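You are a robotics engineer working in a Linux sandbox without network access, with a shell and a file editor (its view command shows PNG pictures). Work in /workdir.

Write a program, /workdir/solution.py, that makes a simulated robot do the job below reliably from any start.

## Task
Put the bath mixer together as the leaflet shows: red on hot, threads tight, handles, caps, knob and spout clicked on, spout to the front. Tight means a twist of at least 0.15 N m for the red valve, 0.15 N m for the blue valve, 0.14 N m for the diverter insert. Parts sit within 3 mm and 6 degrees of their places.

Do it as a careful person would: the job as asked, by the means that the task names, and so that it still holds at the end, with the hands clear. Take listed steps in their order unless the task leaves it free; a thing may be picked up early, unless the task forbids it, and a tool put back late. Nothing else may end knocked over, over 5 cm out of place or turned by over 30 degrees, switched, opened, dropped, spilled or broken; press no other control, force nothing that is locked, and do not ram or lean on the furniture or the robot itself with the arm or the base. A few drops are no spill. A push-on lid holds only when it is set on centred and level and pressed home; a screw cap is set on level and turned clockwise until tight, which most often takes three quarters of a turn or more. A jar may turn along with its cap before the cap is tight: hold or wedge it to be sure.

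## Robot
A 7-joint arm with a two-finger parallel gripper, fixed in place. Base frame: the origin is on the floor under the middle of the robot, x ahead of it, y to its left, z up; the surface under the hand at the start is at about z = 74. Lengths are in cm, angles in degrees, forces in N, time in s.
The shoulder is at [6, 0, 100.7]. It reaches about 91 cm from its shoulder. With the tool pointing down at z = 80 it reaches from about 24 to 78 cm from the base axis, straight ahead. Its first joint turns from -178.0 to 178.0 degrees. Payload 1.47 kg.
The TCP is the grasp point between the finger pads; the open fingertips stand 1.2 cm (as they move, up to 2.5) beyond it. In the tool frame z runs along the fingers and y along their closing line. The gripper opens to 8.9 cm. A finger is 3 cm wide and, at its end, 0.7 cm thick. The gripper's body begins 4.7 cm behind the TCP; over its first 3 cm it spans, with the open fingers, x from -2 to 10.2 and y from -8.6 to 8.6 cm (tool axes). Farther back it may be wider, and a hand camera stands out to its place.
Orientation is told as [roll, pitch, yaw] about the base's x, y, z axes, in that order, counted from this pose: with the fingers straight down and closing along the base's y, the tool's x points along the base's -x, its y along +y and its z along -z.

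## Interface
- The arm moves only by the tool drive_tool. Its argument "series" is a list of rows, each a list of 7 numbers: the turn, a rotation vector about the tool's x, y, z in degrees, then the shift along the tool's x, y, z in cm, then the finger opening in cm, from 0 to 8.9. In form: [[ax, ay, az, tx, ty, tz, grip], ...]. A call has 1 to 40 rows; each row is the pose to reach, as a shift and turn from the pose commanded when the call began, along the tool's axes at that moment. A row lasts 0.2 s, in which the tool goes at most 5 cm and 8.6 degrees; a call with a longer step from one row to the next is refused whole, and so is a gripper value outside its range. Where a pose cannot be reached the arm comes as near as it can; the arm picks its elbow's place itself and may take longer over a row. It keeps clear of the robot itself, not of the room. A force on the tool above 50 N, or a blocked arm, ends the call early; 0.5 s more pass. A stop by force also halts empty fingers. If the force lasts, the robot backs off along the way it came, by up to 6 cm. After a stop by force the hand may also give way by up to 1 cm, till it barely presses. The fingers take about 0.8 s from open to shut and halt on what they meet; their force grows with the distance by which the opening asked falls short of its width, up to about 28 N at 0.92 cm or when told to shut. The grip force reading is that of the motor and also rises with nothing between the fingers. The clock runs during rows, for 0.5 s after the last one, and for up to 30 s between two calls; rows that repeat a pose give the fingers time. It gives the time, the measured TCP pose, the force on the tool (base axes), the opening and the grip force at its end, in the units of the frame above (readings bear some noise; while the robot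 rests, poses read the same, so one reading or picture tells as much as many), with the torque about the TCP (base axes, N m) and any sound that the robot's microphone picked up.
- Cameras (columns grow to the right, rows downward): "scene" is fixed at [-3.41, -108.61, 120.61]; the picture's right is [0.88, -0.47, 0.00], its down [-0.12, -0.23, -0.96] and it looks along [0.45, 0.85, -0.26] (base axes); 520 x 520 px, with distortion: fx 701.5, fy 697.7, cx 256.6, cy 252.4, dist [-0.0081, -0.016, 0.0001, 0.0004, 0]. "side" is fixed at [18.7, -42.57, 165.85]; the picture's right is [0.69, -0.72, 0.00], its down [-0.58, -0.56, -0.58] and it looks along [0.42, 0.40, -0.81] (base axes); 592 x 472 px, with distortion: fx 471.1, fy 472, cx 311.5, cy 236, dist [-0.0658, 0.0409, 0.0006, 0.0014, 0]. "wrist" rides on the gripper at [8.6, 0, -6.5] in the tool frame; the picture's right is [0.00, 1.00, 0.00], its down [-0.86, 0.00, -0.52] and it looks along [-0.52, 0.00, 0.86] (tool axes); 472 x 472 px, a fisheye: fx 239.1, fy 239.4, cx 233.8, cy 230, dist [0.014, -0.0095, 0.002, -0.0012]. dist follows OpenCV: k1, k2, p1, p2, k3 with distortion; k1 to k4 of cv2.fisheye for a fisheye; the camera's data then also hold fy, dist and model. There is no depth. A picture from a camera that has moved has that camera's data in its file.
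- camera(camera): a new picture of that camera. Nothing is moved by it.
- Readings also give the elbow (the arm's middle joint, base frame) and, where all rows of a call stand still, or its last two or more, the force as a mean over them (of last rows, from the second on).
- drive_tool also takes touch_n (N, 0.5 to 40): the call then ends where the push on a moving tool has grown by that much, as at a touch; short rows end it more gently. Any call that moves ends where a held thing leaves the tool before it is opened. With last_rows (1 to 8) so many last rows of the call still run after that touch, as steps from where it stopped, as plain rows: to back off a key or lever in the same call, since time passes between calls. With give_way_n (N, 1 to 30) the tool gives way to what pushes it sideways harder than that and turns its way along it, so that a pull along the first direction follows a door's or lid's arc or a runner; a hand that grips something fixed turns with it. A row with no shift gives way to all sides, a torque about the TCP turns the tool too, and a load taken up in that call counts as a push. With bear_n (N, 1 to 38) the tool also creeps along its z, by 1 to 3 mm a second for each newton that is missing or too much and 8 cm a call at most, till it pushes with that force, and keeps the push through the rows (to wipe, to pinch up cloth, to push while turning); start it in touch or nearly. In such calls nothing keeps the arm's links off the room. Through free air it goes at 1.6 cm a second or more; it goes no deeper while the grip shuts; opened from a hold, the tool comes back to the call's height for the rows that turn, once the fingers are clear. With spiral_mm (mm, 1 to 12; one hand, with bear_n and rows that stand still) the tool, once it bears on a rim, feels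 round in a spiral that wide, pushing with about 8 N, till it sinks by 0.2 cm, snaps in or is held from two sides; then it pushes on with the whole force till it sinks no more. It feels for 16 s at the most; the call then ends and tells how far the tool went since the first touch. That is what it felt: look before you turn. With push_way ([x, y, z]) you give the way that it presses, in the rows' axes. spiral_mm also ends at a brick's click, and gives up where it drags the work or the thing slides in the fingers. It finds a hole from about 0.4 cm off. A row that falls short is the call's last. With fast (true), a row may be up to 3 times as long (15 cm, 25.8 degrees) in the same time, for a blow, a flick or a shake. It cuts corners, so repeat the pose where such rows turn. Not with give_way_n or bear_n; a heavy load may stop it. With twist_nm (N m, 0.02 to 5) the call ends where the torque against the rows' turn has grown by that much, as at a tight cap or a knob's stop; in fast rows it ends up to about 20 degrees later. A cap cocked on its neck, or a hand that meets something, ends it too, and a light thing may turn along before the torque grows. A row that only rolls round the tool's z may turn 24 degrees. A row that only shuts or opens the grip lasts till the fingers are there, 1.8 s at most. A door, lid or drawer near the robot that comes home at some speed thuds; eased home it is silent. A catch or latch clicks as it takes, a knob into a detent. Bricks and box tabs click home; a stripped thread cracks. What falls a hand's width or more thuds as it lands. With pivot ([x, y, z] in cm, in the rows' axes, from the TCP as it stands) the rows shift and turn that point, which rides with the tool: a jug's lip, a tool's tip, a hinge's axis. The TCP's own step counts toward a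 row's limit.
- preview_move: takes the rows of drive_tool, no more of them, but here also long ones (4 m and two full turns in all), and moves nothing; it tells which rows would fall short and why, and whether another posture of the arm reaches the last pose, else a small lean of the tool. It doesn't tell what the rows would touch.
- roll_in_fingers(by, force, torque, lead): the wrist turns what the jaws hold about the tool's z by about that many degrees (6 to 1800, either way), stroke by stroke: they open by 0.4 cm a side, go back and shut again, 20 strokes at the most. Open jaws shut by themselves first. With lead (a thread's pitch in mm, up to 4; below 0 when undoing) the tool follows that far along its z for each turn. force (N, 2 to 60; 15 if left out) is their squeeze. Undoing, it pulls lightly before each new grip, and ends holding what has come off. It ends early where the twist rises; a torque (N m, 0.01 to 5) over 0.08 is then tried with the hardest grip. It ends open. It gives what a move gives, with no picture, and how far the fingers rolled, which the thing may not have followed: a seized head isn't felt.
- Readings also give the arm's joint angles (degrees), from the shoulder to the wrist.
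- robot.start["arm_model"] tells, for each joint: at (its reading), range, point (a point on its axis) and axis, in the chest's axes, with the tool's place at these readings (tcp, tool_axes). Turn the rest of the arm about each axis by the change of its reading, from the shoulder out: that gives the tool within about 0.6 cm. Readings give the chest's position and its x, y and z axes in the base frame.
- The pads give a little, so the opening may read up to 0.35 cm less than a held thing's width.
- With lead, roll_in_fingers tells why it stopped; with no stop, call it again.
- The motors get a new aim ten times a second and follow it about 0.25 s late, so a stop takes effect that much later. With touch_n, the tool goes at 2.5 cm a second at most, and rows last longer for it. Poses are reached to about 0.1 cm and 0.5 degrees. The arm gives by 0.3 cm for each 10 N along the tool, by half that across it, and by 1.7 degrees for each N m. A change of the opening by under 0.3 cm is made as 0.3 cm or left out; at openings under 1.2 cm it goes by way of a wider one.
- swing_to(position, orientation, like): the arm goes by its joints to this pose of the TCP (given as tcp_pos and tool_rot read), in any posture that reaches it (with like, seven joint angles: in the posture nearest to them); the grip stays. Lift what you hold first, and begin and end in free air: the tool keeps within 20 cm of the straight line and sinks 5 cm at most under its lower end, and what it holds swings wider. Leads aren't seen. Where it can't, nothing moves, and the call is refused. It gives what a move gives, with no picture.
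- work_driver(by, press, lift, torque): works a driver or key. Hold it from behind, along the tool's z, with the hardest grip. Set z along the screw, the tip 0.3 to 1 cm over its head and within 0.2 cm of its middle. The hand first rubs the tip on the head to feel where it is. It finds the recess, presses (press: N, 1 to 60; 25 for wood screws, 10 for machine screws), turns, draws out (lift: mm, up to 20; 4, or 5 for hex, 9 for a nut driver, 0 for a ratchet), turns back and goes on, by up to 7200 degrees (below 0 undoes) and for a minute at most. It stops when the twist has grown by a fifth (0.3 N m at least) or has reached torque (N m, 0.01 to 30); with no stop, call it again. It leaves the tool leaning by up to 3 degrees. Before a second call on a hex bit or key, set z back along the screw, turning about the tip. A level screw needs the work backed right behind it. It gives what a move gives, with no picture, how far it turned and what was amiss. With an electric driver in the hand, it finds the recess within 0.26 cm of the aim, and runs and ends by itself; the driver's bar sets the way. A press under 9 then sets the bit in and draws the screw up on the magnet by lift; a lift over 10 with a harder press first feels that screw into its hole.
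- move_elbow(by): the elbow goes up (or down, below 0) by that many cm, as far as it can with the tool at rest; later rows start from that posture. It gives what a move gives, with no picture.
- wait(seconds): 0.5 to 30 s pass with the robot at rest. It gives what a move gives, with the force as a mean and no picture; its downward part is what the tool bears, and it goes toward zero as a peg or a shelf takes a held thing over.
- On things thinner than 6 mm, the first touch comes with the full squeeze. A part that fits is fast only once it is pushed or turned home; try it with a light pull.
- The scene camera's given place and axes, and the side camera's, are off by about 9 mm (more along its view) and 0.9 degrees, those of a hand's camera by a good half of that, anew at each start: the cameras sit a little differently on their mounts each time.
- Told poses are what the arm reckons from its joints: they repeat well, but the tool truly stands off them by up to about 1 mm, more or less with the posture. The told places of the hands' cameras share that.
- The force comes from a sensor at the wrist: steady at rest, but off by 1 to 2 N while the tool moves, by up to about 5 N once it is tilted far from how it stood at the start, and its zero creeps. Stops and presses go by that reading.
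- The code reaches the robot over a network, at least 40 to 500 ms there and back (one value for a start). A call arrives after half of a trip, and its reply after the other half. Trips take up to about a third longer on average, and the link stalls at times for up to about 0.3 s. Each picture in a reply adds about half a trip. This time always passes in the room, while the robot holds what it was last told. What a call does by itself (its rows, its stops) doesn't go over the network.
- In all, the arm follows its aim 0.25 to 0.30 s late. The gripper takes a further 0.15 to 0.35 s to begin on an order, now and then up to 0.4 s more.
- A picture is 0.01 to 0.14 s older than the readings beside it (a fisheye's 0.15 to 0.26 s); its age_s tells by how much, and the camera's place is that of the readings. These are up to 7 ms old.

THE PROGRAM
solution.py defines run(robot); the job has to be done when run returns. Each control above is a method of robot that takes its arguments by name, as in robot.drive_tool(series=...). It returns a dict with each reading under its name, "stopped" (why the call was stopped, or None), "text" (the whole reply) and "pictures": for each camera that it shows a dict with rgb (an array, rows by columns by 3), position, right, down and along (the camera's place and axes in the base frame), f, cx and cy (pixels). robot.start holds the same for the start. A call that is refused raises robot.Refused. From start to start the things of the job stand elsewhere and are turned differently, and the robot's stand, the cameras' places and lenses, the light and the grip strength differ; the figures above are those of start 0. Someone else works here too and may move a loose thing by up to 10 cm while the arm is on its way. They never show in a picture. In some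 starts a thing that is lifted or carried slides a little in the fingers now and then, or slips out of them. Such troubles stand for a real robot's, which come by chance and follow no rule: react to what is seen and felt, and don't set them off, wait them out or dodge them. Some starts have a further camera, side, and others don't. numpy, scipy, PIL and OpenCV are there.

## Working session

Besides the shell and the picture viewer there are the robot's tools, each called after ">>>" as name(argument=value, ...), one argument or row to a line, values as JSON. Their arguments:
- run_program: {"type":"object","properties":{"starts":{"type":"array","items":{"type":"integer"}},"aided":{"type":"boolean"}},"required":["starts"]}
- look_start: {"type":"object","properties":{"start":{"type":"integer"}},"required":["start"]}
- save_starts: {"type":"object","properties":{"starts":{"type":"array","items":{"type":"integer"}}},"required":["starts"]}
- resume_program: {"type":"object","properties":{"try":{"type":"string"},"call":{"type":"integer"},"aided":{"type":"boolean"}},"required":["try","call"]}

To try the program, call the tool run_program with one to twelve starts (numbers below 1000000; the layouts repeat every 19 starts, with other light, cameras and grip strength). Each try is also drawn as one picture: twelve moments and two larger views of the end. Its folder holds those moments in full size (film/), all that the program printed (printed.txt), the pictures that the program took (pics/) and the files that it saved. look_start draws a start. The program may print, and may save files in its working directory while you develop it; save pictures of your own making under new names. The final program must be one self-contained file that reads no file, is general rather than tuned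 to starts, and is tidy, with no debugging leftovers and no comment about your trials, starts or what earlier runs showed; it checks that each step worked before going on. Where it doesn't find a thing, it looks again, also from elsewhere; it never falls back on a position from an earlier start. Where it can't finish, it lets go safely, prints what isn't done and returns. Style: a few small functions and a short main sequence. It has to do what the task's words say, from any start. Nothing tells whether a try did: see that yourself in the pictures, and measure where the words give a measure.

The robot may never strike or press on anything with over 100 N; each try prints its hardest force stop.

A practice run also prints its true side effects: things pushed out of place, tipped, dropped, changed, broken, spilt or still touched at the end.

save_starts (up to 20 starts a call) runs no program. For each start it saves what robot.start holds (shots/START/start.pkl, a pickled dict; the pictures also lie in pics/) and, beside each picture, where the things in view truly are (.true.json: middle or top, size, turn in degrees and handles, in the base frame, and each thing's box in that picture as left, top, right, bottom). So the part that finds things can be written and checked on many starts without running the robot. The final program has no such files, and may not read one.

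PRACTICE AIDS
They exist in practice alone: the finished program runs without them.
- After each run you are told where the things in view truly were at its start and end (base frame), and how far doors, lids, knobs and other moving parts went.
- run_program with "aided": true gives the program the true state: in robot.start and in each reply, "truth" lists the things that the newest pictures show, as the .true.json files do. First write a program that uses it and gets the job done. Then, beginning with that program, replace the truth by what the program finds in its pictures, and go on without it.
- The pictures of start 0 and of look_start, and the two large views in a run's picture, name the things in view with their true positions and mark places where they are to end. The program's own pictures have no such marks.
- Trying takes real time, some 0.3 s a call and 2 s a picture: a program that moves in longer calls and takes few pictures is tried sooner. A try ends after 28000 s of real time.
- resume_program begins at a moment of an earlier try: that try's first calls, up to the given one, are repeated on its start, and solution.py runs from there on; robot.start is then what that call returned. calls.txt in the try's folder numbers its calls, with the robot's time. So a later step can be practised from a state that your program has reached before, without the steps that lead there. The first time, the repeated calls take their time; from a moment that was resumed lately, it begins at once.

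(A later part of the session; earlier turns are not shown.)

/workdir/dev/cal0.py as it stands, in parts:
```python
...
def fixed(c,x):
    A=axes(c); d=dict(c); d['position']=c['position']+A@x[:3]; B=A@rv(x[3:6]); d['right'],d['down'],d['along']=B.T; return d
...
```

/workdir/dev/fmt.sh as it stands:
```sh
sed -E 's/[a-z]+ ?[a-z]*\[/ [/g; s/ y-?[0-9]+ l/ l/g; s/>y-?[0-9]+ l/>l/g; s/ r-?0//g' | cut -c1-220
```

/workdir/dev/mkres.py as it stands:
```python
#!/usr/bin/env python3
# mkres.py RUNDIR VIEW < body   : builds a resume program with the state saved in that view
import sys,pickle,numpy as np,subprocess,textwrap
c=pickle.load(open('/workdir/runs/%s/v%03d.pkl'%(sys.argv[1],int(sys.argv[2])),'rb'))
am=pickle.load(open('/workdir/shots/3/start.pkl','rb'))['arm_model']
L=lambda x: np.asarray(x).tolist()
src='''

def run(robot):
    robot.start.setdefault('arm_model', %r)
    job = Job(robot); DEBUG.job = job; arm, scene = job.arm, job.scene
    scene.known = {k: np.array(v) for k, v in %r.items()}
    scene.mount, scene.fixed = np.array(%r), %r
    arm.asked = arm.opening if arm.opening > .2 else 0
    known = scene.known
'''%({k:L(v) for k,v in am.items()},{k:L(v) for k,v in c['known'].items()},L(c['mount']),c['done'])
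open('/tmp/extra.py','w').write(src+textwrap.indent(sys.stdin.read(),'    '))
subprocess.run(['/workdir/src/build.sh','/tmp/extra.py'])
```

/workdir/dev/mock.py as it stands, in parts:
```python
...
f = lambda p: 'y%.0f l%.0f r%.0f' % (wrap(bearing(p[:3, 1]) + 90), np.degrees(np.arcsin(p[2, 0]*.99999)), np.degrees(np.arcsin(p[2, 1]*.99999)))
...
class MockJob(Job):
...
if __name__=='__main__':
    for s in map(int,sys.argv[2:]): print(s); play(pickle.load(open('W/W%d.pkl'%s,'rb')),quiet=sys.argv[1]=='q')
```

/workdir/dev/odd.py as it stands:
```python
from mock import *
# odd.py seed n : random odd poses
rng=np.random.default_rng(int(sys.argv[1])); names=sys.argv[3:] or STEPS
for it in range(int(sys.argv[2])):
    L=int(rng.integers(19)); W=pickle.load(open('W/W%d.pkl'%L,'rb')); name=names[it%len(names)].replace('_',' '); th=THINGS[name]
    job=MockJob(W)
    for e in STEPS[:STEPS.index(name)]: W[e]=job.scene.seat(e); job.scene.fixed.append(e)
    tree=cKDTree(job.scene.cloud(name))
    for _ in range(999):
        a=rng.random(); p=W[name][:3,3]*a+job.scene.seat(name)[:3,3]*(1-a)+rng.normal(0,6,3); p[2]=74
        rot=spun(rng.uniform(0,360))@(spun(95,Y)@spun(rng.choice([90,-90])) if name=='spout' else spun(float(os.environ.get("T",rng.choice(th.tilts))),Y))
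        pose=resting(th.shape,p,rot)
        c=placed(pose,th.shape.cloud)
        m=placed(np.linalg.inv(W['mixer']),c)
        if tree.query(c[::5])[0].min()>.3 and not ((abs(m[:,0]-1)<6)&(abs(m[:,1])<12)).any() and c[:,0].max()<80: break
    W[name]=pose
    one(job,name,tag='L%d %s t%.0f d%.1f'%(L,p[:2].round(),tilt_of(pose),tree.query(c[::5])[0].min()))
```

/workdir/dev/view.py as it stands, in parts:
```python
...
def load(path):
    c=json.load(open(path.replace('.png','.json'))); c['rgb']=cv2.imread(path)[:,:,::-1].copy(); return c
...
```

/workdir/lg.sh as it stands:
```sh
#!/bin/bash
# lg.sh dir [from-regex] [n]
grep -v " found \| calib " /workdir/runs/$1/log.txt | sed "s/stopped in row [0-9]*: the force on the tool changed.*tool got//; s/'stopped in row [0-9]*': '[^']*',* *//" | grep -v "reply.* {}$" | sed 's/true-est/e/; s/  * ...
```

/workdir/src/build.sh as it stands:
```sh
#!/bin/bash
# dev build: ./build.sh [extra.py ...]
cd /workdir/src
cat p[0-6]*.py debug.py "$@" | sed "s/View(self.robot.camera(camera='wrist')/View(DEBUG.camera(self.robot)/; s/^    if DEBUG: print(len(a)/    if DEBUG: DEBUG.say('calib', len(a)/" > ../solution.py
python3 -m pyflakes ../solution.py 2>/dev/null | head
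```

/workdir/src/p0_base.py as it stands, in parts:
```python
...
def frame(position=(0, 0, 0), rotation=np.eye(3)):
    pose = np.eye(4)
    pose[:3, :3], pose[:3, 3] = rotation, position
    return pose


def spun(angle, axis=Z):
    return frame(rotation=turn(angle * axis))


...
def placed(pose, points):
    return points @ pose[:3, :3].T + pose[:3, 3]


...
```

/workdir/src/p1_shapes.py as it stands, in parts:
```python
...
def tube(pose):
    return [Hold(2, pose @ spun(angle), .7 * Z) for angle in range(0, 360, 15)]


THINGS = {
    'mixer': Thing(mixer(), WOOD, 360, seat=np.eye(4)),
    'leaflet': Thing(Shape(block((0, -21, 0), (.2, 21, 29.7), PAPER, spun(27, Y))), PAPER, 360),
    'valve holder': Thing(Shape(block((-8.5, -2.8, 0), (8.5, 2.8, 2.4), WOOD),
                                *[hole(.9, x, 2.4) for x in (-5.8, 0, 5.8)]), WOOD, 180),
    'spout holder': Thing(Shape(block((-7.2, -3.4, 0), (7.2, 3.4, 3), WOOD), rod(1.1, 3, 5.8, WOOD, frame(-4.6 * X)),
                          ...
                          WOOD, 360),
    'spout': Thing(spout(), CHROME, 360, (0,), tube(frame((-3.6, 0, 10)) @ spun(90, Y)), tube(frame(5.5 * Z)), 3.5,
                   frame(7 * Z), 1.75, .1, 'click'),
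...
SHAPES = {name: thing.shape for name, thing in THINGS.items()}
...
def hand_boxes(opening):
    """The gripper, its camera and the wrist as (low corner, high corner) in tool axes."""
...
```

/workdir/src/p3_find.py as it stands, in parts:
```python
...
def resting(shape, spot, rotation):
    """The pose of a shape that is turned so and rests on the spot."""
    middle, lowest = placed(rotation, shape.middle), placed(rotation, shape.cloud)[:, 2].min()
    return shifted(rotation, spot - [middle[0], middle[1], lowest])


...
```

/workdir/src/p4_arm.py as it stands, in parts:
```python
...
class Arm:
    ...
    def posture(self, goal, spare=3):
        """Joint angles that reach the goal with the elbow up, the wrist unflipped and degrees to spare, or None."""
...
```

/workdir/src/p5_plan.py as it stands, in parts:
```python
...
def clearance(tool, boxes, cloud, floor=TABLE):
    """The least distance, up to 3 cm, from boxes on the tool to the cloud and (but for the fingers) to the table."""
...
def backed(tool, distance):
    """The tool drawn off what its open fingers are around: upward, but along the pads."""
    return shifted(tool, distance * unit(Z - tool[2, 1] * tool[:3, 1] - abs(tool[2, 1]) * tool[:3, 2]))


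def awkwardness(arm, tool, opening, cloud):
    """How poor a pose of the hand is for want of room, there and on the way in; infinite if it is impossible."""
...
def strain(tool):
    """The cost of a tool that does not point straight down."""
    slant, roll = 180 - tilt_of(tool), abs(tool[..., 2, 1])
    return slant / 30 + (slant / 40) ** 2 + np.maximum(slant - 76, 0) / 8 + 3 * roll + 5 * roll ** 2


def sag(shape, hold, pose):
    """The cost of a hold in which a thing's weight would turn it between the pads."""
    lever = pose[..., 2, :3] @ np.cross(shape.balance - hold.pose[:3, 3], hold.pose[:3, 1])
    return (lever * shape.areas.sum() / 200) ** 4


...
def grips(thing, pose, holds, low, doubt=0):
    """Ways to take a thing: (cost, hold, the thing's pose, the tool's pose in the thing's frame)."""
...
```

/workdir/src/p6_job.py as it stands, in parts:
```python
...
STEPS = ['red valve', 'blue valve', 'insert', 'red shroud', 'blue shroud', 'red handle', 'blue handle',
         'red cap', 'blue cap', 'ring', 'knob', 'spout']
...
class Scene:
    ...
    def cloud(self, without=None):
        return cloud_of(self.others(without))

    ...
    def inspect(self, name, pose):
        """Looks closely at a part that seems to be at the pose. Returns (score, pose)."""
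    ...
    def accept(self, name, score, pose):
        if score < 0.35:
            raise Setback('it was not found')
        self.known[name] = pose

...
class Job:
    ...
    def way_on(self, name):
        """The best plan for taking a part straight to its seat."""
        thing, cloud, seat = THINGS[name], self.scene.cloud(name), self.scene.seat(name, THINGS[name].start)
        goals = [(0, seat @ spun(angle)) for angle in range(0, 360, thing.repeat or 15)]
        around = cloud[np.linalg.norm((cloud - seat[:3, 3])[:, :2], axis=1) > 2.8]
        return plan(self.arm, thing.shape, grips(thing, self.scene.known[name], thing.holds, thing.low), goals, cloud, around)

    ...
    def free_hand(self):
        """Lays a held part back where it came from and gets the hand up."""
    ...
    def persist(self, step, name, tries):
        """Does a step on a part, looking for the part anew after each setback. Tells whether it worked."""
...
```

```bash
cd /workdir/dev; export OMP_NUM_THREADS=1 OPENBLAS_NUM_THREADS=1; cat ov.py; ../src/build.sh; cat > t1.py <<'EOF'
from mock import *
W=pickle.load(open('W/W0.pkl','rb')); job=MockJob(W); name='spout'; th=THINGS[name]
for e in STEPS[:STEPS.index(name)]: W[e]=job.scene.seat(e); job.scene.fixed.append(e)
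for side in (90,-90):
  for yaw in (0,90,180,270):
    pose=resting(th.shape,np.array([42,-25,74.]),spun(yaw)@spun(95,Y)@spun(side)); W[name]=pose
    ways=grips(th,pose,th.holds,th.low)
    seat=job.scene.seat(name,.1)
    print(side,yaw,len(ways))
    for c,h,p,g in sorted(ways,key=lambda w:w[0]+strain(seat@w[3]))[:6]:
        print('   %.1f'%c,f(p@g),f(seat@g),g[:3,3].round(1),'strain %.1f'%strain(seat@g),'sag %.1f %.1f'%(sag(th.shape,h,p),sag(th.shape,h,seat)), job.arm.posture(seat@g) is not None)
    print(job.way_on(name).cost)
EOF
python3 t1.py
```

```text
import sys,glob,pickle,os,time
DEBUG=False
for f in sorted(glob.glob('/workdir/src/p[0-6]*.py')): exec(compile(open(f).read(),f,'exec'))
np.set_printoptions(precision=2, suppress=True, linewidth=170)
from view import save
DOWN=np.diag([-1.,1,-1])
def rund(d): return [pickle.load(open(f,'rb')) for f in sorted(glob.glob('/workdir/runs/'+d+'/v*.pkl'))]
def mk(c): return View(c,frame(c['tcp'],Rotation.from_euler('xyz',c['rpy'],degrees=True).as_matrix()@DOWN),c.get('opening',8.87))
def views(d,n=99):
    V=[mk(c) for c in rund(d)]; f='/tmp/mount_%s.npy'%d
    if not os.path.exists(f): np.save(f,calibrate(V[:n]))
    m=np.load(f); return [v.develop(m) for v in V]
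def crop(v,name,pose,size=None,px=380,draw=True):
    sh=SHAPES[name] if isinstance(name,str) else name; t=placed(pose,sh.middle); eye=v.pose[:3,3]; d=unit(t-eye); size=size or np.linalg.norm(np.ptp(sh.cloud,axis=0))*1.05
    r=np.cross(d,Z); r=unit(r) if np.linalg.norm(r)>.2 else unit(np.cross(d,X)); dn=np.cross(d,r)
    u=(np.arange(px)+.5)/px*size-size/2; P=t+u[None,:,None]*r+u[:,None,None]*dn; m=v.pixels(P)
    im=cv2.remap(v.picture['rgb'],m[...,0].astype(np.float32),m[...,1].astype(np.float32),cv2.INTER_CUBIC).copy()
    if draw:
        e=placed(np.linalg.inv(pose),eye); face=((e-sh.facets.mean(1))*sh.normals).sum(1)>0; l,rr=face[sh.sides.T]
        act=(l!=rr)|(l&rr&sh.sharp); E=placed(pose,sh.edges[act])-eye; E=E/np.maximum(E@d,.1)[...,None]*np.linalg.norm(t-eye)
        q=(np.stack([E@r,E@dn],-1)+size/2)/size*px-.5; ov=im.copy()
        cv2.polylines(ov,list((q*16).astype(np.int32)),False,(0,255,0),1,cv2.LINE_AA,4); im=cv2.addWeighted(im,.45,ov,.55,0)
    return im
def lying(c,yaw,name):
    p=frame(c)@spun(yaw)@spun(90,Y); return p@frame(-SHAPES[name].middle)
def truths(V):
    T={}
    for v in V:
        for x in v.picture.get('truth') or []: T[(x['name'],tuple(x['centre']))]=x
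    return list(T.values())
S12=(0,1,2,4,5,6,7,8,9,10,11,12)
NAMES={'chrome shroud':'shroud','spout ring':'ring','diverter knob':'knob','red index cap':'red cap','blue index cap':'blue cap','red cross handle':'red handle','blue cross handle':'blue handle','diverter insert':'insert','swan spout':'spout'}
def kind(x): return NAMES.get(x['name'],x['name'])
90 0 28
   0.9 y-90 l0 r5 y66 l-0 r-90 [-3.6  1.9 10. ] strain 17.8 sag 0.0 0.0 True
   0.9 y90 l-0 r-5 y-147 l0 r90 [-3.6  1.9 10. ] strain 17.8 sag 0.0 0.0 True
   1.7 y-90 l-7 r5 y64 l-0 r-90 [-3.9  2.1 10. ] strain 17.8 sag 0.0 0.0 True
   1.7 y-90 l7 r5 y67 l-0 r-90 [-3.3  2.1 10. ] strain 17.8 sag 0.0 0.0 True
   1.7 y90 l-7 r-5 y-149 l0 r90 [-3.3  2.1 10. ] strain 17.8 sag 0.0 0.0 True
   1.7 y90 l7 r-5 y-145 l0 r90 [-3.9  2.1 10. ] strain 17.8 sag 0.0 0.0 True
inf
90 90 28
   0.9 y-0 l0 r5 y66 l-0 r-90 [-3.6  1.9 10. ] strain 17.8 sag 0.0 0.0 True
   0.9 y-180 l-0 r-5 y-147 l0 r90 [-3.6  1.9 10. ] strain 17.8 sag 0.0 0.0 True
   1.7 y-0 l-7 r5 y64 l-0 r-90 [-3.9  2.1 10. ] strain 17.8 sag 0.0 0.0 True
   1.7 y-0 l7 r5 y67 l-0 r-90 [-3.3  2.1 10. ] strain 17.8 sag 0.0 0.0 True
   1.7 y-180 l-7 r-5 y-149 l0 r90 [-3.3  2.1 10. ] strain 17.8 sag 0.0 0.0 True
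   1.7 y-180 l7 r-5 y-145 l0 r90 [-3.9  2.1 10. ] strain 17.8 sag 0.0 0.0 True
inf
90 180 28
   0.9 y90 l0 r5 y66 l-0 r-90 [-3.6  1.9 10. ] strain 17.8 sag 0.0 0.0 True
   0.9 y-90 l-0 r-5 y-147 l0 r90 [-3.6  1.9 10. ] strain 17.8 sag 0.0 0.0 True
   1.7 y90 l-7 r5 y64 l-0 r-90 [-3.9  2.1 10. ] strain 17.8 sag 0.0 0.0 True
   1.7 y90 l7 r5 y67 l-0 r-90 [-3.3  2.1 10. ] strain 17.8 sag 0.0 0.0 True
   1.7 y-90 l-7 r-5 y-149 l0 r90 [-3.3  2.1 10. ] strain 17.8 sag 0.0 0.0 True
   1.7 y-90 l7 r-5 y-145 l0 r90 [-3.9  2.1 10. ] strain 17.8 sag 0.0 0.0 True
inf
90 270 28
   0.9 y-180 l0 r5 y66 l-0 r-90 [-3.6  1.9 10. ] strain 17.8 sag 0.0 0.0 True
   0.9 y-0 l-0 r-5 y-147 l0 r90 [-3.6  1.9 10. ] strain 17.8 sag 0.0 0.0 True
   1.7 y-180 l-7 r5 y64 l-0 r-90 [-3.9  2.1 10. ] strain 17.8 sag 0.0 0.0 True
   1.7 y-180 l7 r5 y67 l-0 r-90 [-3.3  2.1 10. ] strain 17.8 sag 0.0 0.0 True
   1.7 y-0 l-7 r-5 y-149 l0 r90 [-3.3  2.1 10. ] strain 17.8 sag 0.0 0.0 True
   1.7 y-0 l7 r-5 y-145 l0 r90 [-3.9  2.1 10. ] strain 17.8 sag 0.0 0.0 True
inf
-90 0 26
   0.9 y-90 l-0 r5 y33 l0 r-90 [-3.6 -1.9 10. ] strain 17.8 sag 0.0 0.0 True
   0.9 y90 l0 r-5 y-114 l-0 r90 [-3.6 -1.9 10. ] strain 17.8 sag 0.0 0.0 True
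   1.7 y-90 l-7 r5 y35 l0 r-90 [-3.3 -2.1 10. ] strain 17.8 sag 0.0 0.0 True
   1.7 y-90 l7 r5 y31 l0 r-90 [-3.9 -2.1 10. ] strain 17.8 sag 0.0 0.0 True
   1.7 y90 l-7 r-5 y-113 l-0 r90 [-3.9 -2.1 10. ] strain 17.8 sag 0.0 0.0 True
   1.7 y90 l7 r-5 y-116 l-0 r90 [-3.3 -2.1 10. ] strain 17.8 sag 0.0 0.0 True
inf
-90 90 26
   0.9 y0 l-0 r5 y33 l0 r-90 [-3.6 -1.9 10. ] strain 17.8 sag 0.0 0.0 True
   0.9 y-180 l0 r-5 y-114 l-0 r90 [-3.6 -1.9 10. ] strain 17.8 sag 0.0 0.0 True
   1.7 y0 l-7 r5 y35 l0 r-90 [-3.3 -2.1 10. ] strain 17.8 sag 0.0 0.0 True
   1.7 y0 l7 r5 y31 l0 r-90 [-3.9 -2.1 10. ] strain 17.8 sag 0.0 0.0 True
   1.7 y-180 l-7 r-5 y-113 l-0 r90 [-3.9 -2.1 10. ] strain 17.8 sag 0.0 0.0 True
   1.7 y-180 l7 r-5 y-116 l-0 r90 [-3.3 -2.1 10. ] strain 17.8 sag 0.0 0.0 True
inf
-90 180 26
   0.9 y90 l-0 r5 y33 l0 r-90 [-3.6 -1.9 10. ] strain 17.8 sag 0.0 0.0 True
   0.9 y-90 l0 r-5 y-114 l-0 r90 [-3.6 -1.9 10. ] strain 17.8 sag 0.0 0.0 True
   1.7 y90 l-7 r5 y35 l0 r-90 [-3.3 -2.1 10. ] strain 17.8 sag 0.0 0.0 True
   1.7 y90 l7 r5 y31 l0 r-90 [-3.9 -2.1 10. ] strain 17.8 sag 0.0 0.0 True
   1.7 y-90 l-7 r-5 y-113 l-0 r90 [-3.9 -2.1 10. ] strain 17.8 sag 0.0 0.0 True
   1.7 y-90 l7 r-5 y-116 l-0 r90 [-3.3 -2.1 10. ] strain 17.8 sag 0.0 0.0 True
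inf
-90 270 26
   0.9 y-180 l-0 r5 y33 l0 r-90 [-3.6 -1.9 10. ] strain 17.8 sag 0.0 0.0 True
   0.9 y0 l0 r-5 y-114 l-0 r90 [-3.6 -1.9 10. ] strain 17.8 sag 0.0 0.0 True
   1.7 y-180 l-7 r5 y35 l0 r-90 [-3.3 -2.1 10. ] strain 17.8 sag 0.0 0.0 True
   1.7 y-180 l7 r5 y31 l0 r-90 [-3.9 -2.1 10. ] strain 17.8 sag 0.0 0.0 True
   1.7 y0 l-7 r-5 y-113 l-0 r90 [-3.9 -2.1 10. ] strain 17.8 sag 0.0 0.0 True
   1.7 y0 l7 r-5 y-116 l-0 r90 [-3.3 -2.1 10. ] strain 17.8 sag 0.0 0.0 True
inf
```

```bash
cd /workdir/dev; export OMP_NUM_THREADS=1 OPENBLAS_NUM_THREADS=1; cat > t1.py <<'EOF'
from mock import *
name='spout'; th=THINGS[name]; print(th.shape.balance, th.shape.areas.sum())
th.holds=tube(frame((-4.25,0,10))@spun(90,Y))
for L in (0,8):
 W=pickle.load(open('W/W%d.pkl'%L,'rb')); job=MockJob(W); print(W['mixer'][:3,3])
 for e in STEPS[:STEPS.index(name)]: W[e]=job.scene.seat(e); job.scene.fixed.append(e)
 for side in (90,-90):
  for yaw in (0,):
    pose=resting(th.shape,np.array([42,-25,74.]),spun(yaw)@spun(95,Y)@spun(side)); W[name]=pose
    ways=grips(th,pose,th.holds,th.low)
    seat=job.scene.seat(name,.1); cloud=job.scene.cloud(name); around = cloud[np.linalg.norm((cloud - seat[:3, 3])[:, :2], axis=1) > 2.8]
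    print(side,yaw,len(ways), placed(pose,np.array([-4.25,0,10])))
    for c,h,p,g in sorted(ways,key=lambda w:w[0]+strain(seat@w[3])):
        t=seat@g
        if t[0,2]>0.01: print('   %.1f'%c,f(p@g),'z',t[:3,2].round(2),'x',t[:3,0].round(1),g[:3,3].round(1),'strain %.1f'%strain(t), job.arm.posture(t,8) is not None, ['%.1f'%clearance(backed(t,r),hand_boxes(3),around) for r in (0,2,5)],'self %.1f'%clearance(g, hand_boxes(2)[4:], th.shape.cloud, -99), '%.1f'%awkwardness(job.arm,t,3,around))
    print(job.way_on(name).cost)
EOF
python3 t1.py
```

```text
[-3.26  0.    6.56] 153.33258716894312
[62.   -0.97 74.  ]
90 0 30 [ 46.48 -25.25  75.  ]
   1.7 y-90 l-7 r5 z [ 0.13 -0.99  0.  ] x [-1.  -0.1 -0. ] [-4.5  2.1 10. ] strain 17.8 True ['0.0', '0.7', '1.2'] self 2.9 inf
   1.7 y90 l7 r-5 z [ 0.13 -0.99  0.  ] x [1.  0.1 0. ] [-4.5  2.1 10. ] strain 17.8 True ['0.0', '0.7', '1.2'] self 2.9 inf
   2.0 y-90 l-7 r5 z [ 0.13 -0.99  0.  ] x [-1.  -0.1 -0. ] [-3.9  2.2 10. ] strain 17.8 True ['0.0', '0.1', '0.8'] self 3.0 inf
   2.4 y90 l7 r-5 z [ 0.13 -0.99  0.  ] x [1.  0.1 0. ] [-3.8  2.1 10. ] strain 17.8 True ['0.0', '0.0', '0.8'] self 2.9 inf
   2.6 y-90 l-15 r5 z [ 0.26 -0.97  0.  ] x [-1.  -0.3 -0. ] [-4.5  2.2 10. ] strain 17.8 True ['0.5', '1.3', '1.7'] self 2.8 1.8
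   2.6 y90 l15 r-5 z [ 0.26 -0.97  0.  ] x [1.  0.3 0. ] [-4.5  2.2 10. ] strain 17.8 True ['0.3', '1.3', '1.7'] self 2.8 2.9
   2.7 y-90 l-15 r5 z [ 0.26 -0.97  0.  ] x [-1.  -0.3 -0. ] [-4.1  2.2 10. ] strain 17.8 True ['0.1', '0.9', '1.4'] self 2.8 inf
   2.7 y90 l15 r-5 z [ 0.26 -0.97  0.  ] x [1.  0.3 0. ] [-4.1  2.2 10. ] strain 17.8 True ['0.1', '0.9', '1.4'] self 2.8 inf
   2.6 y90 l7 r10 z [ 0.13 -0.96  0.26] x [ 1.   0.1 -0. ] [-3.9  2.2  9.4] strain 21.5 True ['0.0', '-0.2', '-1.0'] self 2.9 inf
   2.6 y-90 l-7 r-10 z [ 0.13 -0.96  0.26] x [-1.  -0.1  0. ] [-3.9  2.2  9.4] strain 21.5 True ['0.0', '-0.2', '-1.0'] self 2.9 inf
   2.9 y-90 l-7 r-10 z [ 0.13 -0.96  0.26] x [-1.  -0.1  0. ] [-4.6  2.2  9.4] strain 21.5 True ['0.0', '-0.2', '-1.0'] self 2.5 inf
22.67875721929517
-90 0 31 [ 46.48 -24.75  75.  ]
   1.7 y-90 l7 r5 z [ 0.13  0.99 -0.  ] x [ 1.  -0.1  0. ] [-4.5 -2.1 10. ] strain 17.8 True ['0.0', '0.7', '1.2'] self 2.9 inf
   1.7 y90 l-7 r-5 z [ 0.13  0.99 -0.  ] x [-1.   0.1 -0. ] [-4.5 -2.1 10. ] strain 17.8 True ['0.0', '0.7', '1.2'] self 2.9 inf
   2.0 y90 l-7 r-5 z [ 0.13  0.99 -0.  ] x [-1.   0.1 -0. ] [-3.9 -2.2 10. ] strain 17.8 True ['0.0', '0.1', '0.8'] self 3.0 inf
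   2.4 y-90 l7 r5 z [ 0.13  0.99 -0.  ] x [ 1.  -0.1  0. ] [-3.8 -2.1 10. ] strain 17.8 True ['0.0', '0.0', '0.8'] self 2.9 inf
   2.6 y-90 l15 r5 z [ 0.26  0.97 -0.  ] x [ 1.  -0.3  0. ] [-4.5 -2.2 10. ] strain 17.8 True ['0.3', '1.3', '1.7'] self 2.8 2.9
   2.6 y90 l-15 r-5 z [ 0.26  0.97 -0.  ] x [-1.   0.3 -0. ] [-4.5 -2.2 10. ] strain 17.8 True ['0.5', '1.3', '1.7'] self 2.8 1.7
   2.7 y-90 l15 r5 z [ 0.26  0.97 -0.  ] x [ 1.  -0.3  0. ] [-4.1 -2.2 10. ] strain 17.8 True ['0.1', '0.9', '1.4'] self 2.8 inf
   2.7 y90 l-15 r-5 z [ 0.26  0.97 -0.  ] x [-1.   0.3 -0. ] [-4.1 -2.2 10. ] strain 17.8 True ['0.1', '0.9', '1.4'] self 2.8 inf
   2.6 y-90 l7 r-10 z [0.13 0.96 0.26] x [ 1.  -0.1 -0. ] [-3.9 -2.2  9.4] strain 21.5 True ['0.0', '-0.2', '-1.0'] self 2.9 inf
   2.6 y90 l-7 r10 z [0.13 0.96 0.26] x [-1.   0.1  0. ] [-3.9 -2.2  9.4] strain 21.5 True ['0.0', '-0.2', '-1.0'] self 2.9 inf
   2.9 y90 l-7 r10 z [0.13 0.96 0.26] x [-1.   0.1  0. ] [-4.6 -2.2  9.4] strain 21.5 True ['0.0', '-0.2', '-1.0'] self 2.5 inf
22.65414662223369
[ 66.95 -10.9   74.  ]
90 0 30 [ 46.48 -25.25  75.  ]
   1.7 y-90 l-7 r5 z [ 0.13 -0.99  0.  ] x [-1.  -0.1 -0. ] [-4.5  2.1 10. ] strain 17.8 True ['0.0', '0.7', '1.2'] self 2.9 inf
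   1.7 y90 l7 r-5 z [ 0.13 -0.99  0.  ] x [1.  0.1 0. ] [-4.5  2.1 10. ] strain 17.8 True ['0.0', '0.7', '1.2'] self 2.9 inf
   2.0 y-90 l-7 r5 z [ 0.13 -0.99  0.  ] x [-1.  -0.1 -0. ] [-3.9  2.2 10. ] strain 17.8 True ['0.0', '0.1', '0.8'] self 3.0 inf
   2.4 y90 l7 r-5 z [ 0.13 -0.99  0.  ] x [1.  0.1 0. ] [-3.8  2.1 10. ] strain 17.8 True ['0.0', '0.0', '0.8'] self 2.9 inf
   2.6 y-90 l-15 r5 z [ 0.26 -0.97  0.  ] x [-1.  -0.3 -0. ] [-4.5  2.2 10. ] strain 17.8 True ['0.5', '1.3', '1.7'] self 2.8 1.8
   2.6 y90 l15 r-5 z [ 0.26 -0.97  0.  ] x [1.  0.3 0. ] [-4.5  2.2 10. ] strain 17.8 True ['0.3', '1.3', '1.7'] self 2.8 2.9
   2.7 y-90 l-15 r5 z [ 0.26 -0.97  0.  ] x [-1.  -0.3 -0. ] [-4.1  2.2 10. ] strain 17.8 True ['0.1', '0.9', '1.4'] self 2.8 inf
   2.7 y90 l15 r-5 z [ 0.26 -0.97  0.  ] x [1.  0.3 0. ] [-4.1  2.2 10. ] strain 17.8 True ['0.1', '0.9', '1.4'] self 2.8 inf
   2.6 y90 l7 r10 z [ 0.13 -0.96  0.26] x [ 1.   0.1 -0. ] [-3.9  2.2  9.4] strain 21.5 True ['0.0', '-0.2', '-1.0'] self 2.9 inf
   2.6 y-90 l-7 r-10 z [ 0.13 -0.96  0.26] x [-1.  -0.1  0. ] [-3.9  2.2  9.4] strain 21.5 True ['0.0', '-0.2', '-1.0'] self 2.9 inf
   2.9 y-90 l-7 r-10 z [ 0.13 -0.96  0.26] x [-1.  -0.1  0. ] [-4.6  2.2  9.4] strain 21.5 True ['0.0', '-0.2', '-1.0'] self 2.5 inf
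22.687059504557126
-90 0 31 [ 46.48 -24.75  75.  ]
   1.7 y-90 l7 r5 z [ 0.13  0.99 -0.  ] x [ 1.  -0.1  0. ] [-4.5 -2.1 10. ] strain 17.8 True ['0.0', '0.7', '1.2'] self 2.9 inf
   1.7 y90 l-7 r-5 z [ 0.13  0.99 -0.  ] x [-1.   0.1 -0. ] [-4.5 -2.1 10. ] strain 17.8 True ['0.0', '0.7', '1.2'] self 2.9 inf
   2.0 y90 l-7 r-5 z [ 0.13  0.99 -0.  ] x [-1.   0.1 -0. ] [-3.9 -2.2 10. ] strain 17.8 True ['0.0', '0.1', '0.8'] self 3.0 inf
   2.4 y-90 l7 r5 z [ 0.13  0.99 -0.  ] x [ 1.  -0.1  0. ] [-3.8 -2.1 10. ] strain 17.8 True ['0.0', '0.0', '0.8'] self 2.9 inf
   2.6 y-90 l15 r5 z [ 0.26  0.97 -0.  ] x [ 1.  -0.3  0. ] [-4.5 -2.2 10. ] strain 17.8 True ['0.3', '1.3', '1.7'] self 2.8 2.8
   2.6 y90 l-15 r-5 z [ 0.26  0.97 -0.  ] x [-1.   0.3 -0. ] [-4.5 -2.2 10. ] strain 17.8 True ['0.5', '1.3', '1.7'] self 2.8 1.7
   2.7 y-90 l15 r5 z [ 0.26  0.97 -0.  ] x [ 1.  -0.3  0. ] [-4.1 -2.2 10. ] strain 17.8 True ['0.1', '0.9', '1.4'] self 2.8 inf
   2.7 y90 l-15 r-5 z [ 0.26  0.97 -0.  ] x [-1.   0.3 -0. ] [-4.1 -2.2 10. ] strain 17.8 True ['0.1', '0.9', '1.4'] self 2.8 inf
   2.6 y-90 l7 r-10 z [0.13 0.96 0.26] x [ 1.  -0.1 -0. ] [-3.9 -2.2  9.4] strain 21.5 False ['0.0', '-0.2', '-1.0'] self 2.9 inf
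   2.6 y90 l-7 r10 z [0.13 0.96 0.26] x [-1.   0.1  0. ] [-3.9 -2.2  9.4] strain 21.5 False ['0.0', '-0.2', '-1.0'] self 2.9 inf
   2.9 y90 l-7 r10 z [0.13 0.96 0.26] x [-1.   0.1  0. ] [-4.6 -2.2  9.4] strain 21.5 False ['0.0', '-0.2', '-1.0'] self 2.5 inf
22.722947317221944
```

```bash
cd /workdir; sed -i "s/tube(frame((-3.6, 0, 10)) @ spun(90, Y))/tube(frame((-4.25, 0, 10)) @ spun(90, Y))/" src/p1_shapes.py; ./lg.sh 024_start42 "===== spout" 70; export OMP_NUM_THREADS=1 OPENBLAS_NUM_THREADS=1; cd dev; (timeout 500 python3 mock.py q 4 9 12 | bash fmt.sh) & (timeout 500 python3 odd.py 2 14 spout | bash fmt.sh); wait
```

```text
545/1120 ===== spout
559/1139 option spout 0.66 [ 59.62 -13.57 76.71] tilt 39 e [-0.22 0.37 0.39] tilt 40 yaw -114.0
559/1139 plan 9.93 [ 63.29 -14.46 79.26] yaw -75 lean -14 roll -4 open 3.6 -> [ 62.36 -21.73 81.17] yaw 240 lean -53 roll 0
563/1157 spot v118 0.52 moved [-0.44 0.01 0. ] e [-0.01 0.09 0.39] tilt 40 yaw -114.0
566/1160 spot v119 0.47 moved [0.18 0.74 0. ] e [ 0.14 -0.24 0.39] tilt 40 yaw -114.0
568/1162 gripped v120 o 2.0 e [-0.18 -0.2 0.67] tilt 42 yaw -111.0 
573/1168 above v121 o 2.0 e [-0.6 -1.19 -1.84] tilt 71 yaw 179.0 
574/1168 spot v122 0.18 moved [-0.12 0.22 -0.05] e [-1.13 -1.54 -1.88] tilt 71 yaw 179.0
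577/1172 touched v123 o 2.0 e [-0.64 -1.21 -1.86] tilt 71 yaw 179.0 from goal [ 0.03 -0.06 -0.65]
585/1182 NEW PLACE swan spout [60.4, -19.0, 76.8] tilt 94
594/1193 option spout 0.48 [ 60.29 -19.19 76.76] tilt 94 e [0.11 0.19 0.04] tilt 94 yaw 135.0
594/1193 option spout 0.12 [ 58.78 -21.04 80.9 ] tilt 0 e [ 1.62 2.04 -4.1 ] tilt 94 yaw 135.0
594/1193 plan 33.83 [ 63.54 -21.46 80.29] yaw 234 lean 19 roll 8 open 2.9 -> [ 34.44 -41.02 77.14] yaw 132 lean 18 roll 30
598/1216 spot v128 0.44 moved [0.1 0.02 0. ] e [0.16 0.17 0.04] tilt 94 yaw 135.0
601/1219 spot v129 0.45 moved [0.06 0.26 0. ] e [-0.02 -0.09 0.04] tilt 94 yaw 135.0
603/1221 gripped v130 o 2.0 e [0.12 0.09 0.14] tilt 93 yaw 136.0 
616/1240 NEW PLACE swan spout [38.0, -37.5, 75.4] tilt 96
625/1250 option spout 0.55 [ 37.97 -37.45 75.39] tilt 98 e [ 0.03 -0.05 0.01] tilt 96 yaw -46.0
625/1250 plan 12.6 [ 35.52 -40.72 76.89] yaw -47 lean -31 roll -1 open 3.6 -> [ 61.38 -20.15 80.97] yaw -30 lean 67 roll 0
628/1262 spot v135 0.59 moved [ 0.08 -0.51 0. ] e [-0.11 -0.01 0.01] tilt 96 yaw -46.0
631/1266 spot v136 0.5 moved [-0.13 0.24 0. ] e [ 0.02 -0.14 0.01] tilt 96 yaw -46.0
633/1268 gripped v137 o 2.0 e [-0.16 0.05 0.05] tilt 95 yaw -44.0 
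639/1277 above v138 o 2.0 e [-0.09 -0.04 -0.16] tilt 3 yaw 150.0 
640/1277 spot v139 0.47 moved [ 0.29 -0.2 -0.36] e [-0. -0.02 0.23] tilt 3 yaw 150.0
644/1281 touched v140 o 2.0 e [-0.03 -0.03 0.22] tilt 2 yaw 150.0 from goal [ 0.03 -0.03 1.66]
645/1292 reply [60.85, -20.44, 81.27] [0.1, -0.3, -3.0] 2.0 stopped in row 3: it sank and bears again, or is held from two sides; {'the tool went since the first touch': [-0.52, -0.25, -1.83]}
647/1293 spiralled v141 o 2.0 e [-0.09 0.01 0.23] tilt 0 yaw 150.0 from goal [-0.51 -0.42 -0.16]
656/1306 NEW PLACE swan spout [78.9, -20.8, 75.4] tilt 96
656/1306 NEW PLACE spout holder [58.4, -21.6, 76.9] tilt 0
665/1316 option spout 0.35 [ 75.82 -22.02 80.33] tilt 165 e [ 3.08 1.22 -4.93] tilt 96 yaw -27.0
665/1316 option spout 0.17 [ 58.78 -21.22 79.81] tilt 0 e [20.12 0.42 -4.41] tilt 96 yaw -27.0
665/1316 plan 27.1 [ 72.33 -20.16 81.67] yaw 229 lean -46 roll 8 open 3.6 -> [ 34.81 -39.97 76.48] yaw -45 lean 25 roll 0
669/1333 spot v146 0.23 moved [ 0.41 -0.05 0. ] e [ 3.16 1.48 -4.93] tilt 96 yaw -27.0
669/1333 !!!! it is not where it was seen
700/1370 guess spout 0.66 [ 79.22 -20.91 75.52] tilt 95 e [-0.32 0.11 -0.12] tilt 96 yaw -27.0
714/1419 option spout 0.59 [ 79.11 -20.89 75.44] tilt 97 e [-0.21 0.09 -0.04] tilt 96 yaw -27.0
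714/1419 guess spout 0.42 [81.04 6.7 76.48] tilt 32 e [ -2.14 -27.5 -1.08] tilt 96 yaw -27.0
714/1419 guess spout 0.35 [ 76.11 -22.34 79.87] tilt 163 e [ 2.79 1.54 -4.47] tilt 96 yaw -27.0
727/1437 option spout 0.59 [ 79.1 -20.89 75.43] tilt 96 e [-0.2 0.09 -0.03] tilt 96 yaw -27.0
727/1437 plan 13.95 [ 76.88 -24.26 77.07] yaw 152 lean -21 roll 0 open 3.6 -> [ 61.95 -22.44 80.75] yaw 60 lean 75 roll 0
730/1449 spot v164 0.58 moved [ 0.34 -0.07 0. ] e [-0.4 0.23 -0.03] tilt 96 yaw -27.0
733/1453 spot v165 0.59 moved [-0.52 0.04 0. ] e [-0.1 0.08 -0.03] tilt 96 yaw -27.0
735/1454 gripped v166 o 2.0 e [-0.57 0.19 -0.04] tilt 96 yaw -23.0 
741/1462 above v167 o 2.0 e [-0.03 0.03 0.5 ] tilt 1 yaw 60.0 
742/1462 spot v168 0.43 moved [ 0.27 -0.28 -0.06] e [0.04 0.11 0.3 ] tilt 1 yaw 60.0
746/1466 touched v169 o 2.0 e [0.05 0.1 0.33] tilt 3 yaw 60.0 from goal [0.08 0.01 1.28]
747/1484 reply [62.01, -22.48, 82.12] [0.6, -1.5, 8.2] 2.0 {'the tool went since the first touch': [-0.09, -0.11, 0.0]}
749/1485 spiralled v170 o 2.0 e [-0. 0.11 0.32] tilt 3 yaw 59.0 from goal [-0.04 -0.08 1.29]
749/1485 !!!! it would not go on
787/1540 guess spout 0.69 [ 79.07 -21.02 75.55] tilt 95 e [-0.27 0.12 -0.15] tilt 96 yaw -24.0
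801/1589 option spout 0.6 [ 78.89 -20.98 75.42] tilt 95 e [-0.09 0.08 -0.02] tilt 96 yaw -24.0
801/1589 guess spout 0.39 [80.86 2.79 78.65] tilt 14 e [ -2.06 -23.69 -3.25] tilt 96 yaw -24.0
801/1589 guess spout 0.38 [81.1 6.91 75.83] tilt 32 e [ -2.3 -27.81 -0.43] tilt 96 yaw -24.0
814/1607 option spout 0.61 [ 78.91 -21.01 75.41] tilt 96 e [-0.11 0.11 -0.01] tilt 96 yaw -24.0
814/1607 plan 15.79 [ 77.35 -24.07 77.52] yaw 154 lean -20 roll -15 open 3.6 -> [ 62.23 -23.09 80.46] yaw 75 lean 75 roll 0
817/1621 spot v188 0.61 moved [ 0.43 -0.16 0. ] e [-0.42 0.35 -0.01] tilt 96 yaw -24.0
820/1624 spot v189 0.58 moved [-0.7 0.1 0. ] e [-0.04 0.07 -0.01] tilt 96 yaw -24.0
822/1626 gripped v190 o 2.0 e [ 0.25 -0.13 -0.05] tilt 95 yaw -30.0 
828/1636 above v191 o 2.0 e [ 0.02 0.14 -0.35] tilt 1 yaw 60.0 
829/1636 spot v192 0.46 moved [ 0.22 0.45 -0.49] e [0.01 0.04 0.15] tilt 1 yaw 60.0
833/1640 touched v193 o 2.0 e [-0.03 0.06 0.1 ] tilt 4 yaw 59.0 from goal [0.08 0.03 1.69]
834/1657 reply [62.24, -23.0, 82.22] [5.9, -0.2, 7.3] 2.0 {'the tool went since the first touch': [-0.06, -0.01, -0.07]}
836/1658 spiralled v194 o 2.0 e [-0.06 0.03 0.16] tilt 0 yaw 60.0 from goal [-0.08 0.03 1.62]
836/1658 !!!! it would not go on
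875/1713 guess spout 0.68 [ 79.28 -21.3 75.5 ] tilt 94 e [-0.18 0.1 -0.1 ] tilt 96 yaw -23.0
890/1758 option spout 0.59 [ 79.22 -21.27 75.48] tilt 96 e [-0.12 0.07 -0.08] tilt 96 yaw -23.0
890/1758 guess spout 0.4 [81.03 6.88 76.18] tilt 31 e [ -1.93 -28.08 -0.78] tilt 96 yaw -23.0
890/1758 guess spout 0.24 [24.28 -0.55 78.83] tilt 16 e [ 54.82 -20.65 -3.43] tilt 96 yaw -23.0
903/1776 option spout 0.59 [ 79.24 -21.23 75.44] tilt 96 e [-0.14 0.03 -0.04] tilt 96 yaw -23.0
903/1776 plan 15.78 [ 77.64 -24.29 77.51] yaw 156 lean -21 roll -15 open 3.6 -> [ 62.24 -23.06 80.56] yaw 75 lean 75 roll 0
   L15 [52. -1.] t95 d1.9 spout 2 [22.7 w2.0 l-15 r5>l-0 r-90 t95>0] 
   L15 [ 61. -24.] t95 d0.6 spout 4 [23.6 w2.0 l2>l2 t95>95]  [22.8 w2.0 l-15 r5>l-0 r-90 t95>0] 
   L9 [49. -6.] t95 d3.3 spout 2 [22.5 w2.0 l-15 r-5>l-0 r90 t95>0] 
   L14 [ 52. -16.] t95 d3.9 spout 2 [22.4 w2.0 l-15 r-5>l-0 r90 t95>0] 
   L16 [ 68. -22.] t95 d5.0 spout 3 [23.2 w2.0 l-15 r5>l-0 r-90 t95>0] 
   L12 [52. -2.] t95 d1.1 spout 3 [22.6 w2.0 l-15 r5>l-0 r-90 t95>0] 
   L16 [49. 13.] t95 d2.1 spout 3 [23.1 w2.0 l-15 r5>l-0 r-90 t95>0] 
   L10 [ 68. -26.] t95 d3.2 spout 6 [23.0 w2.0 l-0 r-10>l-0 r-10 t95>95]  [22.6 w2.0 l-15 r-5>l-0 r90 t95>0] 
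   L16 [43. 15.] t95 d8.0 spout 2 [22.4 w2.0 l-15 r-5>l-0 r90 t95>0] 
   L14 [51.  6.] t95 d0.5 spout 6 [26.1 w2.0 l-17>l-17 t95>95]  [22.6 w2.0 l-15 r-5>l-0 r90 t95>0] 
   L11 [50. -5.] t95 d0.7 spout 5 [23.2 w2.0 l2>l2 t95>95]  [22.7 w2.0 l-15 r5>l-0 r-90 t95>0] 
   L15 [50. -5.] t95 d1.6 spout 6 [24.8 w2.0 l-2>l-2 t95>95]  [22.8 w2.0 l-15 r5>l-0 r-90 t95>0] 
   L16 [49.  6.] t95 d2.0 spout 3 [22.6 w2.0 l-15 r-5>l-0 r90 t95>0] 
   L8 [ 57. -16.] t95 d0.6 spout 3 [24.3 w2.0 l15 r5>l0 r-90 t95>0] 
4
   room 18 [29.4 w2.0 l37 r12>l-19 r-15 t39>95]
    insert 9 [5.3 w2.5 l25 r14>l0 t65>90]  [7.6 w2.5 l-22>l67 t90>0] 
9
      unreachable  [77.39 17.77 85.18]
12
```

```bash
cd /workdir/dev; sed -n 620,628p ../runs/024_start42/calls.txt | cut -c1-150; python3 mkres.py 024_start42 134 <<'EOF'
known['spout'] = resting(SHAPES['spout'], np.array([38, -37.5, 74.]), frame(rotation=known['spout'][:3, :3]))
scene.accept('spout', *scene.inspect('spout', known['spout']))
job.persist(job.fit_part, 'spout', 3)
job.free_hand()
EOF
```

```text
620 1247.0 s wait
621 1247.0 s camera
622 1249.1 s swing_to
623 1250.1 s wait
624 1250.2 s camera
625 1259.5 s drive_tool
626 1262.5 s swing_to
627 1262.6 s camera
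628 1263.7 s drive_tool
```

>>> resume_program(
  try="024_start42",
  call=624,
  aided=true,
)

```text
start 42: the program ran to its end; ended at 1633 s after 337 calls; force stops 0; side effects: none; picture: runs/026_start42/film.png
truly, at the start (base frame, cm): chrome shroud middle [73.6, 1.2, 75.1], turned 21.0 degrees; chrome shroud middle [72.2, 16.2, 75.1], turned 138.0 degrees; spout ring middle [41.6, -17.4, 74.5], turned -175.0 degrees; red valve middle [68.4, 38.1, 75.2], turned 96.0 degrees; blue valve middle [44.9, 4.8, 75.2], turned -44.0 degrees; red cross handle middle [48.9, -35.6, 75.3], turned 27.0 degrees; blue cross handle middle [63.0, -35.4, 75.3], turned -58.0 degrees; red index cap middle [51.5, -1.1, 74.8], turned -99.0 degrees; blue index cap middle [51.3, -9.1, 74.8], turned 88.0 degrees; diverter insert middle [54.0, -1.7, 75.4], turned -172.0 degrees; diverter knob middle [50.5, 24.8, 75.2], turned 2.0 degrees; swan spout middle [59.4, -13.2, 77.1], turned -114.0 degrees; valve holder middle [59.0, 19.0, 75.2], turned -90.0 degrees; spout holder middle [59.0, -21.0, 76.9], turned -90.0 degrees
truly, at the end (base frame, cm): chrome shroud middle [62.0, -8.4, 83.9], turned -51.0 degrees; chrome shroud middle [75.9, 6.5, 75.1], turned 84.0 degrees; spout ring middle [62.0, -1.0, 82.3], turned -130.0 degrees; red valve middle [60.6, 41.4, 75.2], turned 156.0 degrees; blue valve middle [62.0, -8.5, 83.9], turned 161.0 degrees; red cross handle middle [46.3, 20.9, 75.3], turned 169.0 degrees; blue cross handle middle [62.0, -8.5, 86.5], turned -91.0 degrees; red index cap middle [77.0, 12.2, 75.1], turned -69.0 degrees; blue index cap middle [62.0, -8.5, 88.1], turned 133.0 degrees; diverter insert middle [51.6, 29.0, 75.3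], turned 66.0 degrees; diverter knob middle [67.0, -1.2, 84.0], turned -83.0 degrees; swan spout middle [57.8, -0.9, 86.4], turned -91.0 degrees; valve holder middle [59.0, 19.0, 75.2], turned -90.0 degrees; spout holder middle [58.9, -21.6, 76.9], turned -91.0 degrees; leaflet middle [90.7, -7.0, 87.3], turned -85.0 degrees
spout: it is not home
spout: it is not home
spout: it is not home
```

```bash
cd /workdir; ./lg.sh 026_start42 . 70; ./lg.sh 024_start42 | grep "true \|====" | head -30
```

```text
1/1097 reply [38.83, -35.29, 87.0] [0.6, -0.1, -0.2] 8.89 {'taken': ''}
14/1111 option spout 0.55 [ 38.01 -37.5 75.43] tilt 98 e [ 0.09 -0.1 -0.03] tilt 95 yaw -46.0
27/1128 option spout 0.55 [ 38.02 -37.55 75.4 ] tilt 98 e [ 0.08 -0.05 -0. ] tilt 95 yaw -46.0
27/1128 plan 23.97 [ 41.49 -40.82 77.03] yaw 43 lean -13 roll -8 open 3.6 -> [57.68 -3.27 91.1 ] yaw 248 lean -0 roll 90
30/1135 spot v8 0.53 moved [-0.06 0.03 0. ] e [ 0.15 0.02 -0. ] tilt 95 yaw -46.0
33/1139 spot v9 0.46 moved [0.13 0.08 0. ] e [ 0.03 -0.04 -0. ] tilt 95 yaw -46.0
35/1141 gripped v10 o 2.08 e [ 0.39 -0.33 -0.01] tilt 96 yaw -46.0 
41/1153 above v11 o 2.0 e [-0.03 0. 0.4 ] tilt 2 yaw -90.0 
42/1153 spot v12 0.38 moved [0.44 0.32 0. ] e [-0.47 -0.19 0.4 ] tilt 2 yaw -90.0
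46/1157 touched v13 o 2.0 e [-0.48 -0.2 0.43] tilt 1 yaw -88.0 from goal [-0.04 0.02 1.17]
47/1161 reply [57.43, -3.47, 90.58] [2.5, -0.8, 5.2] 2.0 stopped in row 3: it sank and bears again, or is held from two sides; {'the tool went since the first touch': [0.16, -0.12, -1.81]}
49/1162 spiralled v14 o 2.0 e [-0.48 -0.12 0.46] tilt 3 yaw -88.0 from goal [ 0.46 0.03 -0.41]
58/1179 square 2.0 [ 0.3 0. -0.4] [0.0, 0.07, -0.01]
64/1188 top -0.41 0
77/1208 press [-2.1 0. 46.9] -0.64 0
79/1210 true [([57.8, -1.0, 86.5], -90.0, 3)]
83/1216 top -0.39 0
96/1237 press [-1.8 0.1 47. ] -0.63 0
98/1238 true [([57.8, -1.0, 86.5], -90.0, 3)]
102/1246 top -0.4 0
116/1268 press [-1.5 0.1 47.8] -0.62 0
118/1269 true [([57.8, -1.0, 86.4], -90.0, 3)]
118/1269 !!!! it is not home
149/1307 guess spout 0.55 [57.83 -1.01 86.44] tilt 6 e [-0.03 0.01 -0.04] tilt 3 yaw -90.0
162/1347 option spout 0.26 [57.71 -1.01 86.45] tilt 7 e [ 0.09 0.01 -0.05] tilt 3 yaw -90.0
162/1347 option spout 0.64 [57.97 -1. 86.13] tilt 0 e [-0.17 0. 0.27] tilt 3 yaw -90.0
162/1347 guess spout 0.47 [77.83 3.31 78.77] tilt 18 e [-20.03 -4.31 7.63] tilt 3 yaw -90.0
162/1347 guess spout 0.47 [77.95 9.93 78.58] tilt 2 e [-20.15 -10.93 7.82] tilt 3 yaw -90.0
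166/1360 square 2.0 [ 0.3 -0.1 -0.4] [-0.02, 0.04, -0.02]
172/1369 top -0.41 0
185/1390 press [-1.8 0.2 46.7] -0.62 0
187/1391 true [([57.8, -1.0, 86.4], -90.0, 3)]
191/1398 top -0.4 0
204/1418 press [-0.9 0.2 46.7] -0.64 0
206/1420 true [([57.8, -1.0, 86.4], -90.0, 3)]
210/1427 top -0.4 0
223/1448 press [-2. 0.1 46.9] -0.63 0
225/1449 true [([57.8, -0.9, 86.4], -90.0, 3)]
225/1449 !!!! it is not home
256/1486 guess spout 0.54 [57.48 -0.96 86.14] tilt 2 e [0.32 0.06 0.26] tilt 3 yaw -90.0
269/1526 option spout 0.13 [57.79 -1. 86.34] tilt 6 e [0.01 0.1 0.06] tilt 3 yaw -90.0
269/1526 option spout 0.64 [57.72 -0.99 86.11] tilt 0 e [0.08 0.09 0.29] tilt 3 yaw -90.0
269/1526 guess spout 0.48 [77.64 3.34 78.55] tilt 26 e [-19.84 -4.24 7.85] tilt 3 yaw -90.0
269/1526 guess spout 0.36 [ 82.86 -21.31 77.23] tilt 22 e [-25.06 20.41 9.17] tilt 3 yaw -90.0
273/1539 square 2.0 [ 0.8 0.3 -0.6] [-0.08, 0.12, -0.01]
279/1548 top -0.4 0
292/1569 press [-1.6 0.3 46.2] -0.64 0
294/1570 true [([57.8, -0.9, 86.4], -90.0, 3)]
298/1576 top -0.41 0
311/1597 press [-2. -0.2 46.5] -0.63 0
313/1599 true [([57.8, -0.9, 86.4], -91.0, 3)]
317/1606 top -0.39 0
330/1627 press [-2.2 0.5 46.6] -0.62 0
332/1628 true [([57.8, -0.9, 86.4], -91.0, 3)]
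332/1628 !!!! it is not home
53/66 ===== red valve
144/334 true [([62.0, 6.5, 83.9], 149.0, 0)]
144/334 ===== blue valve
181/498 true [([62.0, -8.5, 83.9], 173.0, 0)]
181/498 ===== insert
260/708 true [([66.6, -1.0, 83.6], 172.0, 0)]
260/708 ===== red shroud
287/741 true [([73.6, 1.2, 75.1], 21.0, 0), ([62.0, 6.5, 83.9], 123.0, 0)]
287/741 ===== blue shroud
314/776 true [([62.1, -8.5, 83.9], -55.0, 0), ([62.0, 6.5, 83.9], 123.0, 0)]
314/776 ===== red handle
344/821 true [([62.0, 6.5, 86.5], 180.0, 0)]
344/821 ===== blue handle
375/879 true [([62.0, -8.5, 86.5], -90.0, 0)]
375/879 ===== red cap
404/919 true [([62.0, 6.5, 88.1], -170.0, 0)]
404/919 ===== blue cap
432/953 true [([62.0, -8.5, 88.1], 132.0, 0)]
432/953 ===== ring
459/988 true [([62.0, -1.0, 82.3], -130.0, 0)]
459/988 ===== knob
491/1035 true [([66.6, -1.0, 85.7], -88.0, 0)]
545/1120 true [([66.6, -1.0, 85.6], -89.0, 0)]
545/1120 ===== spout
```

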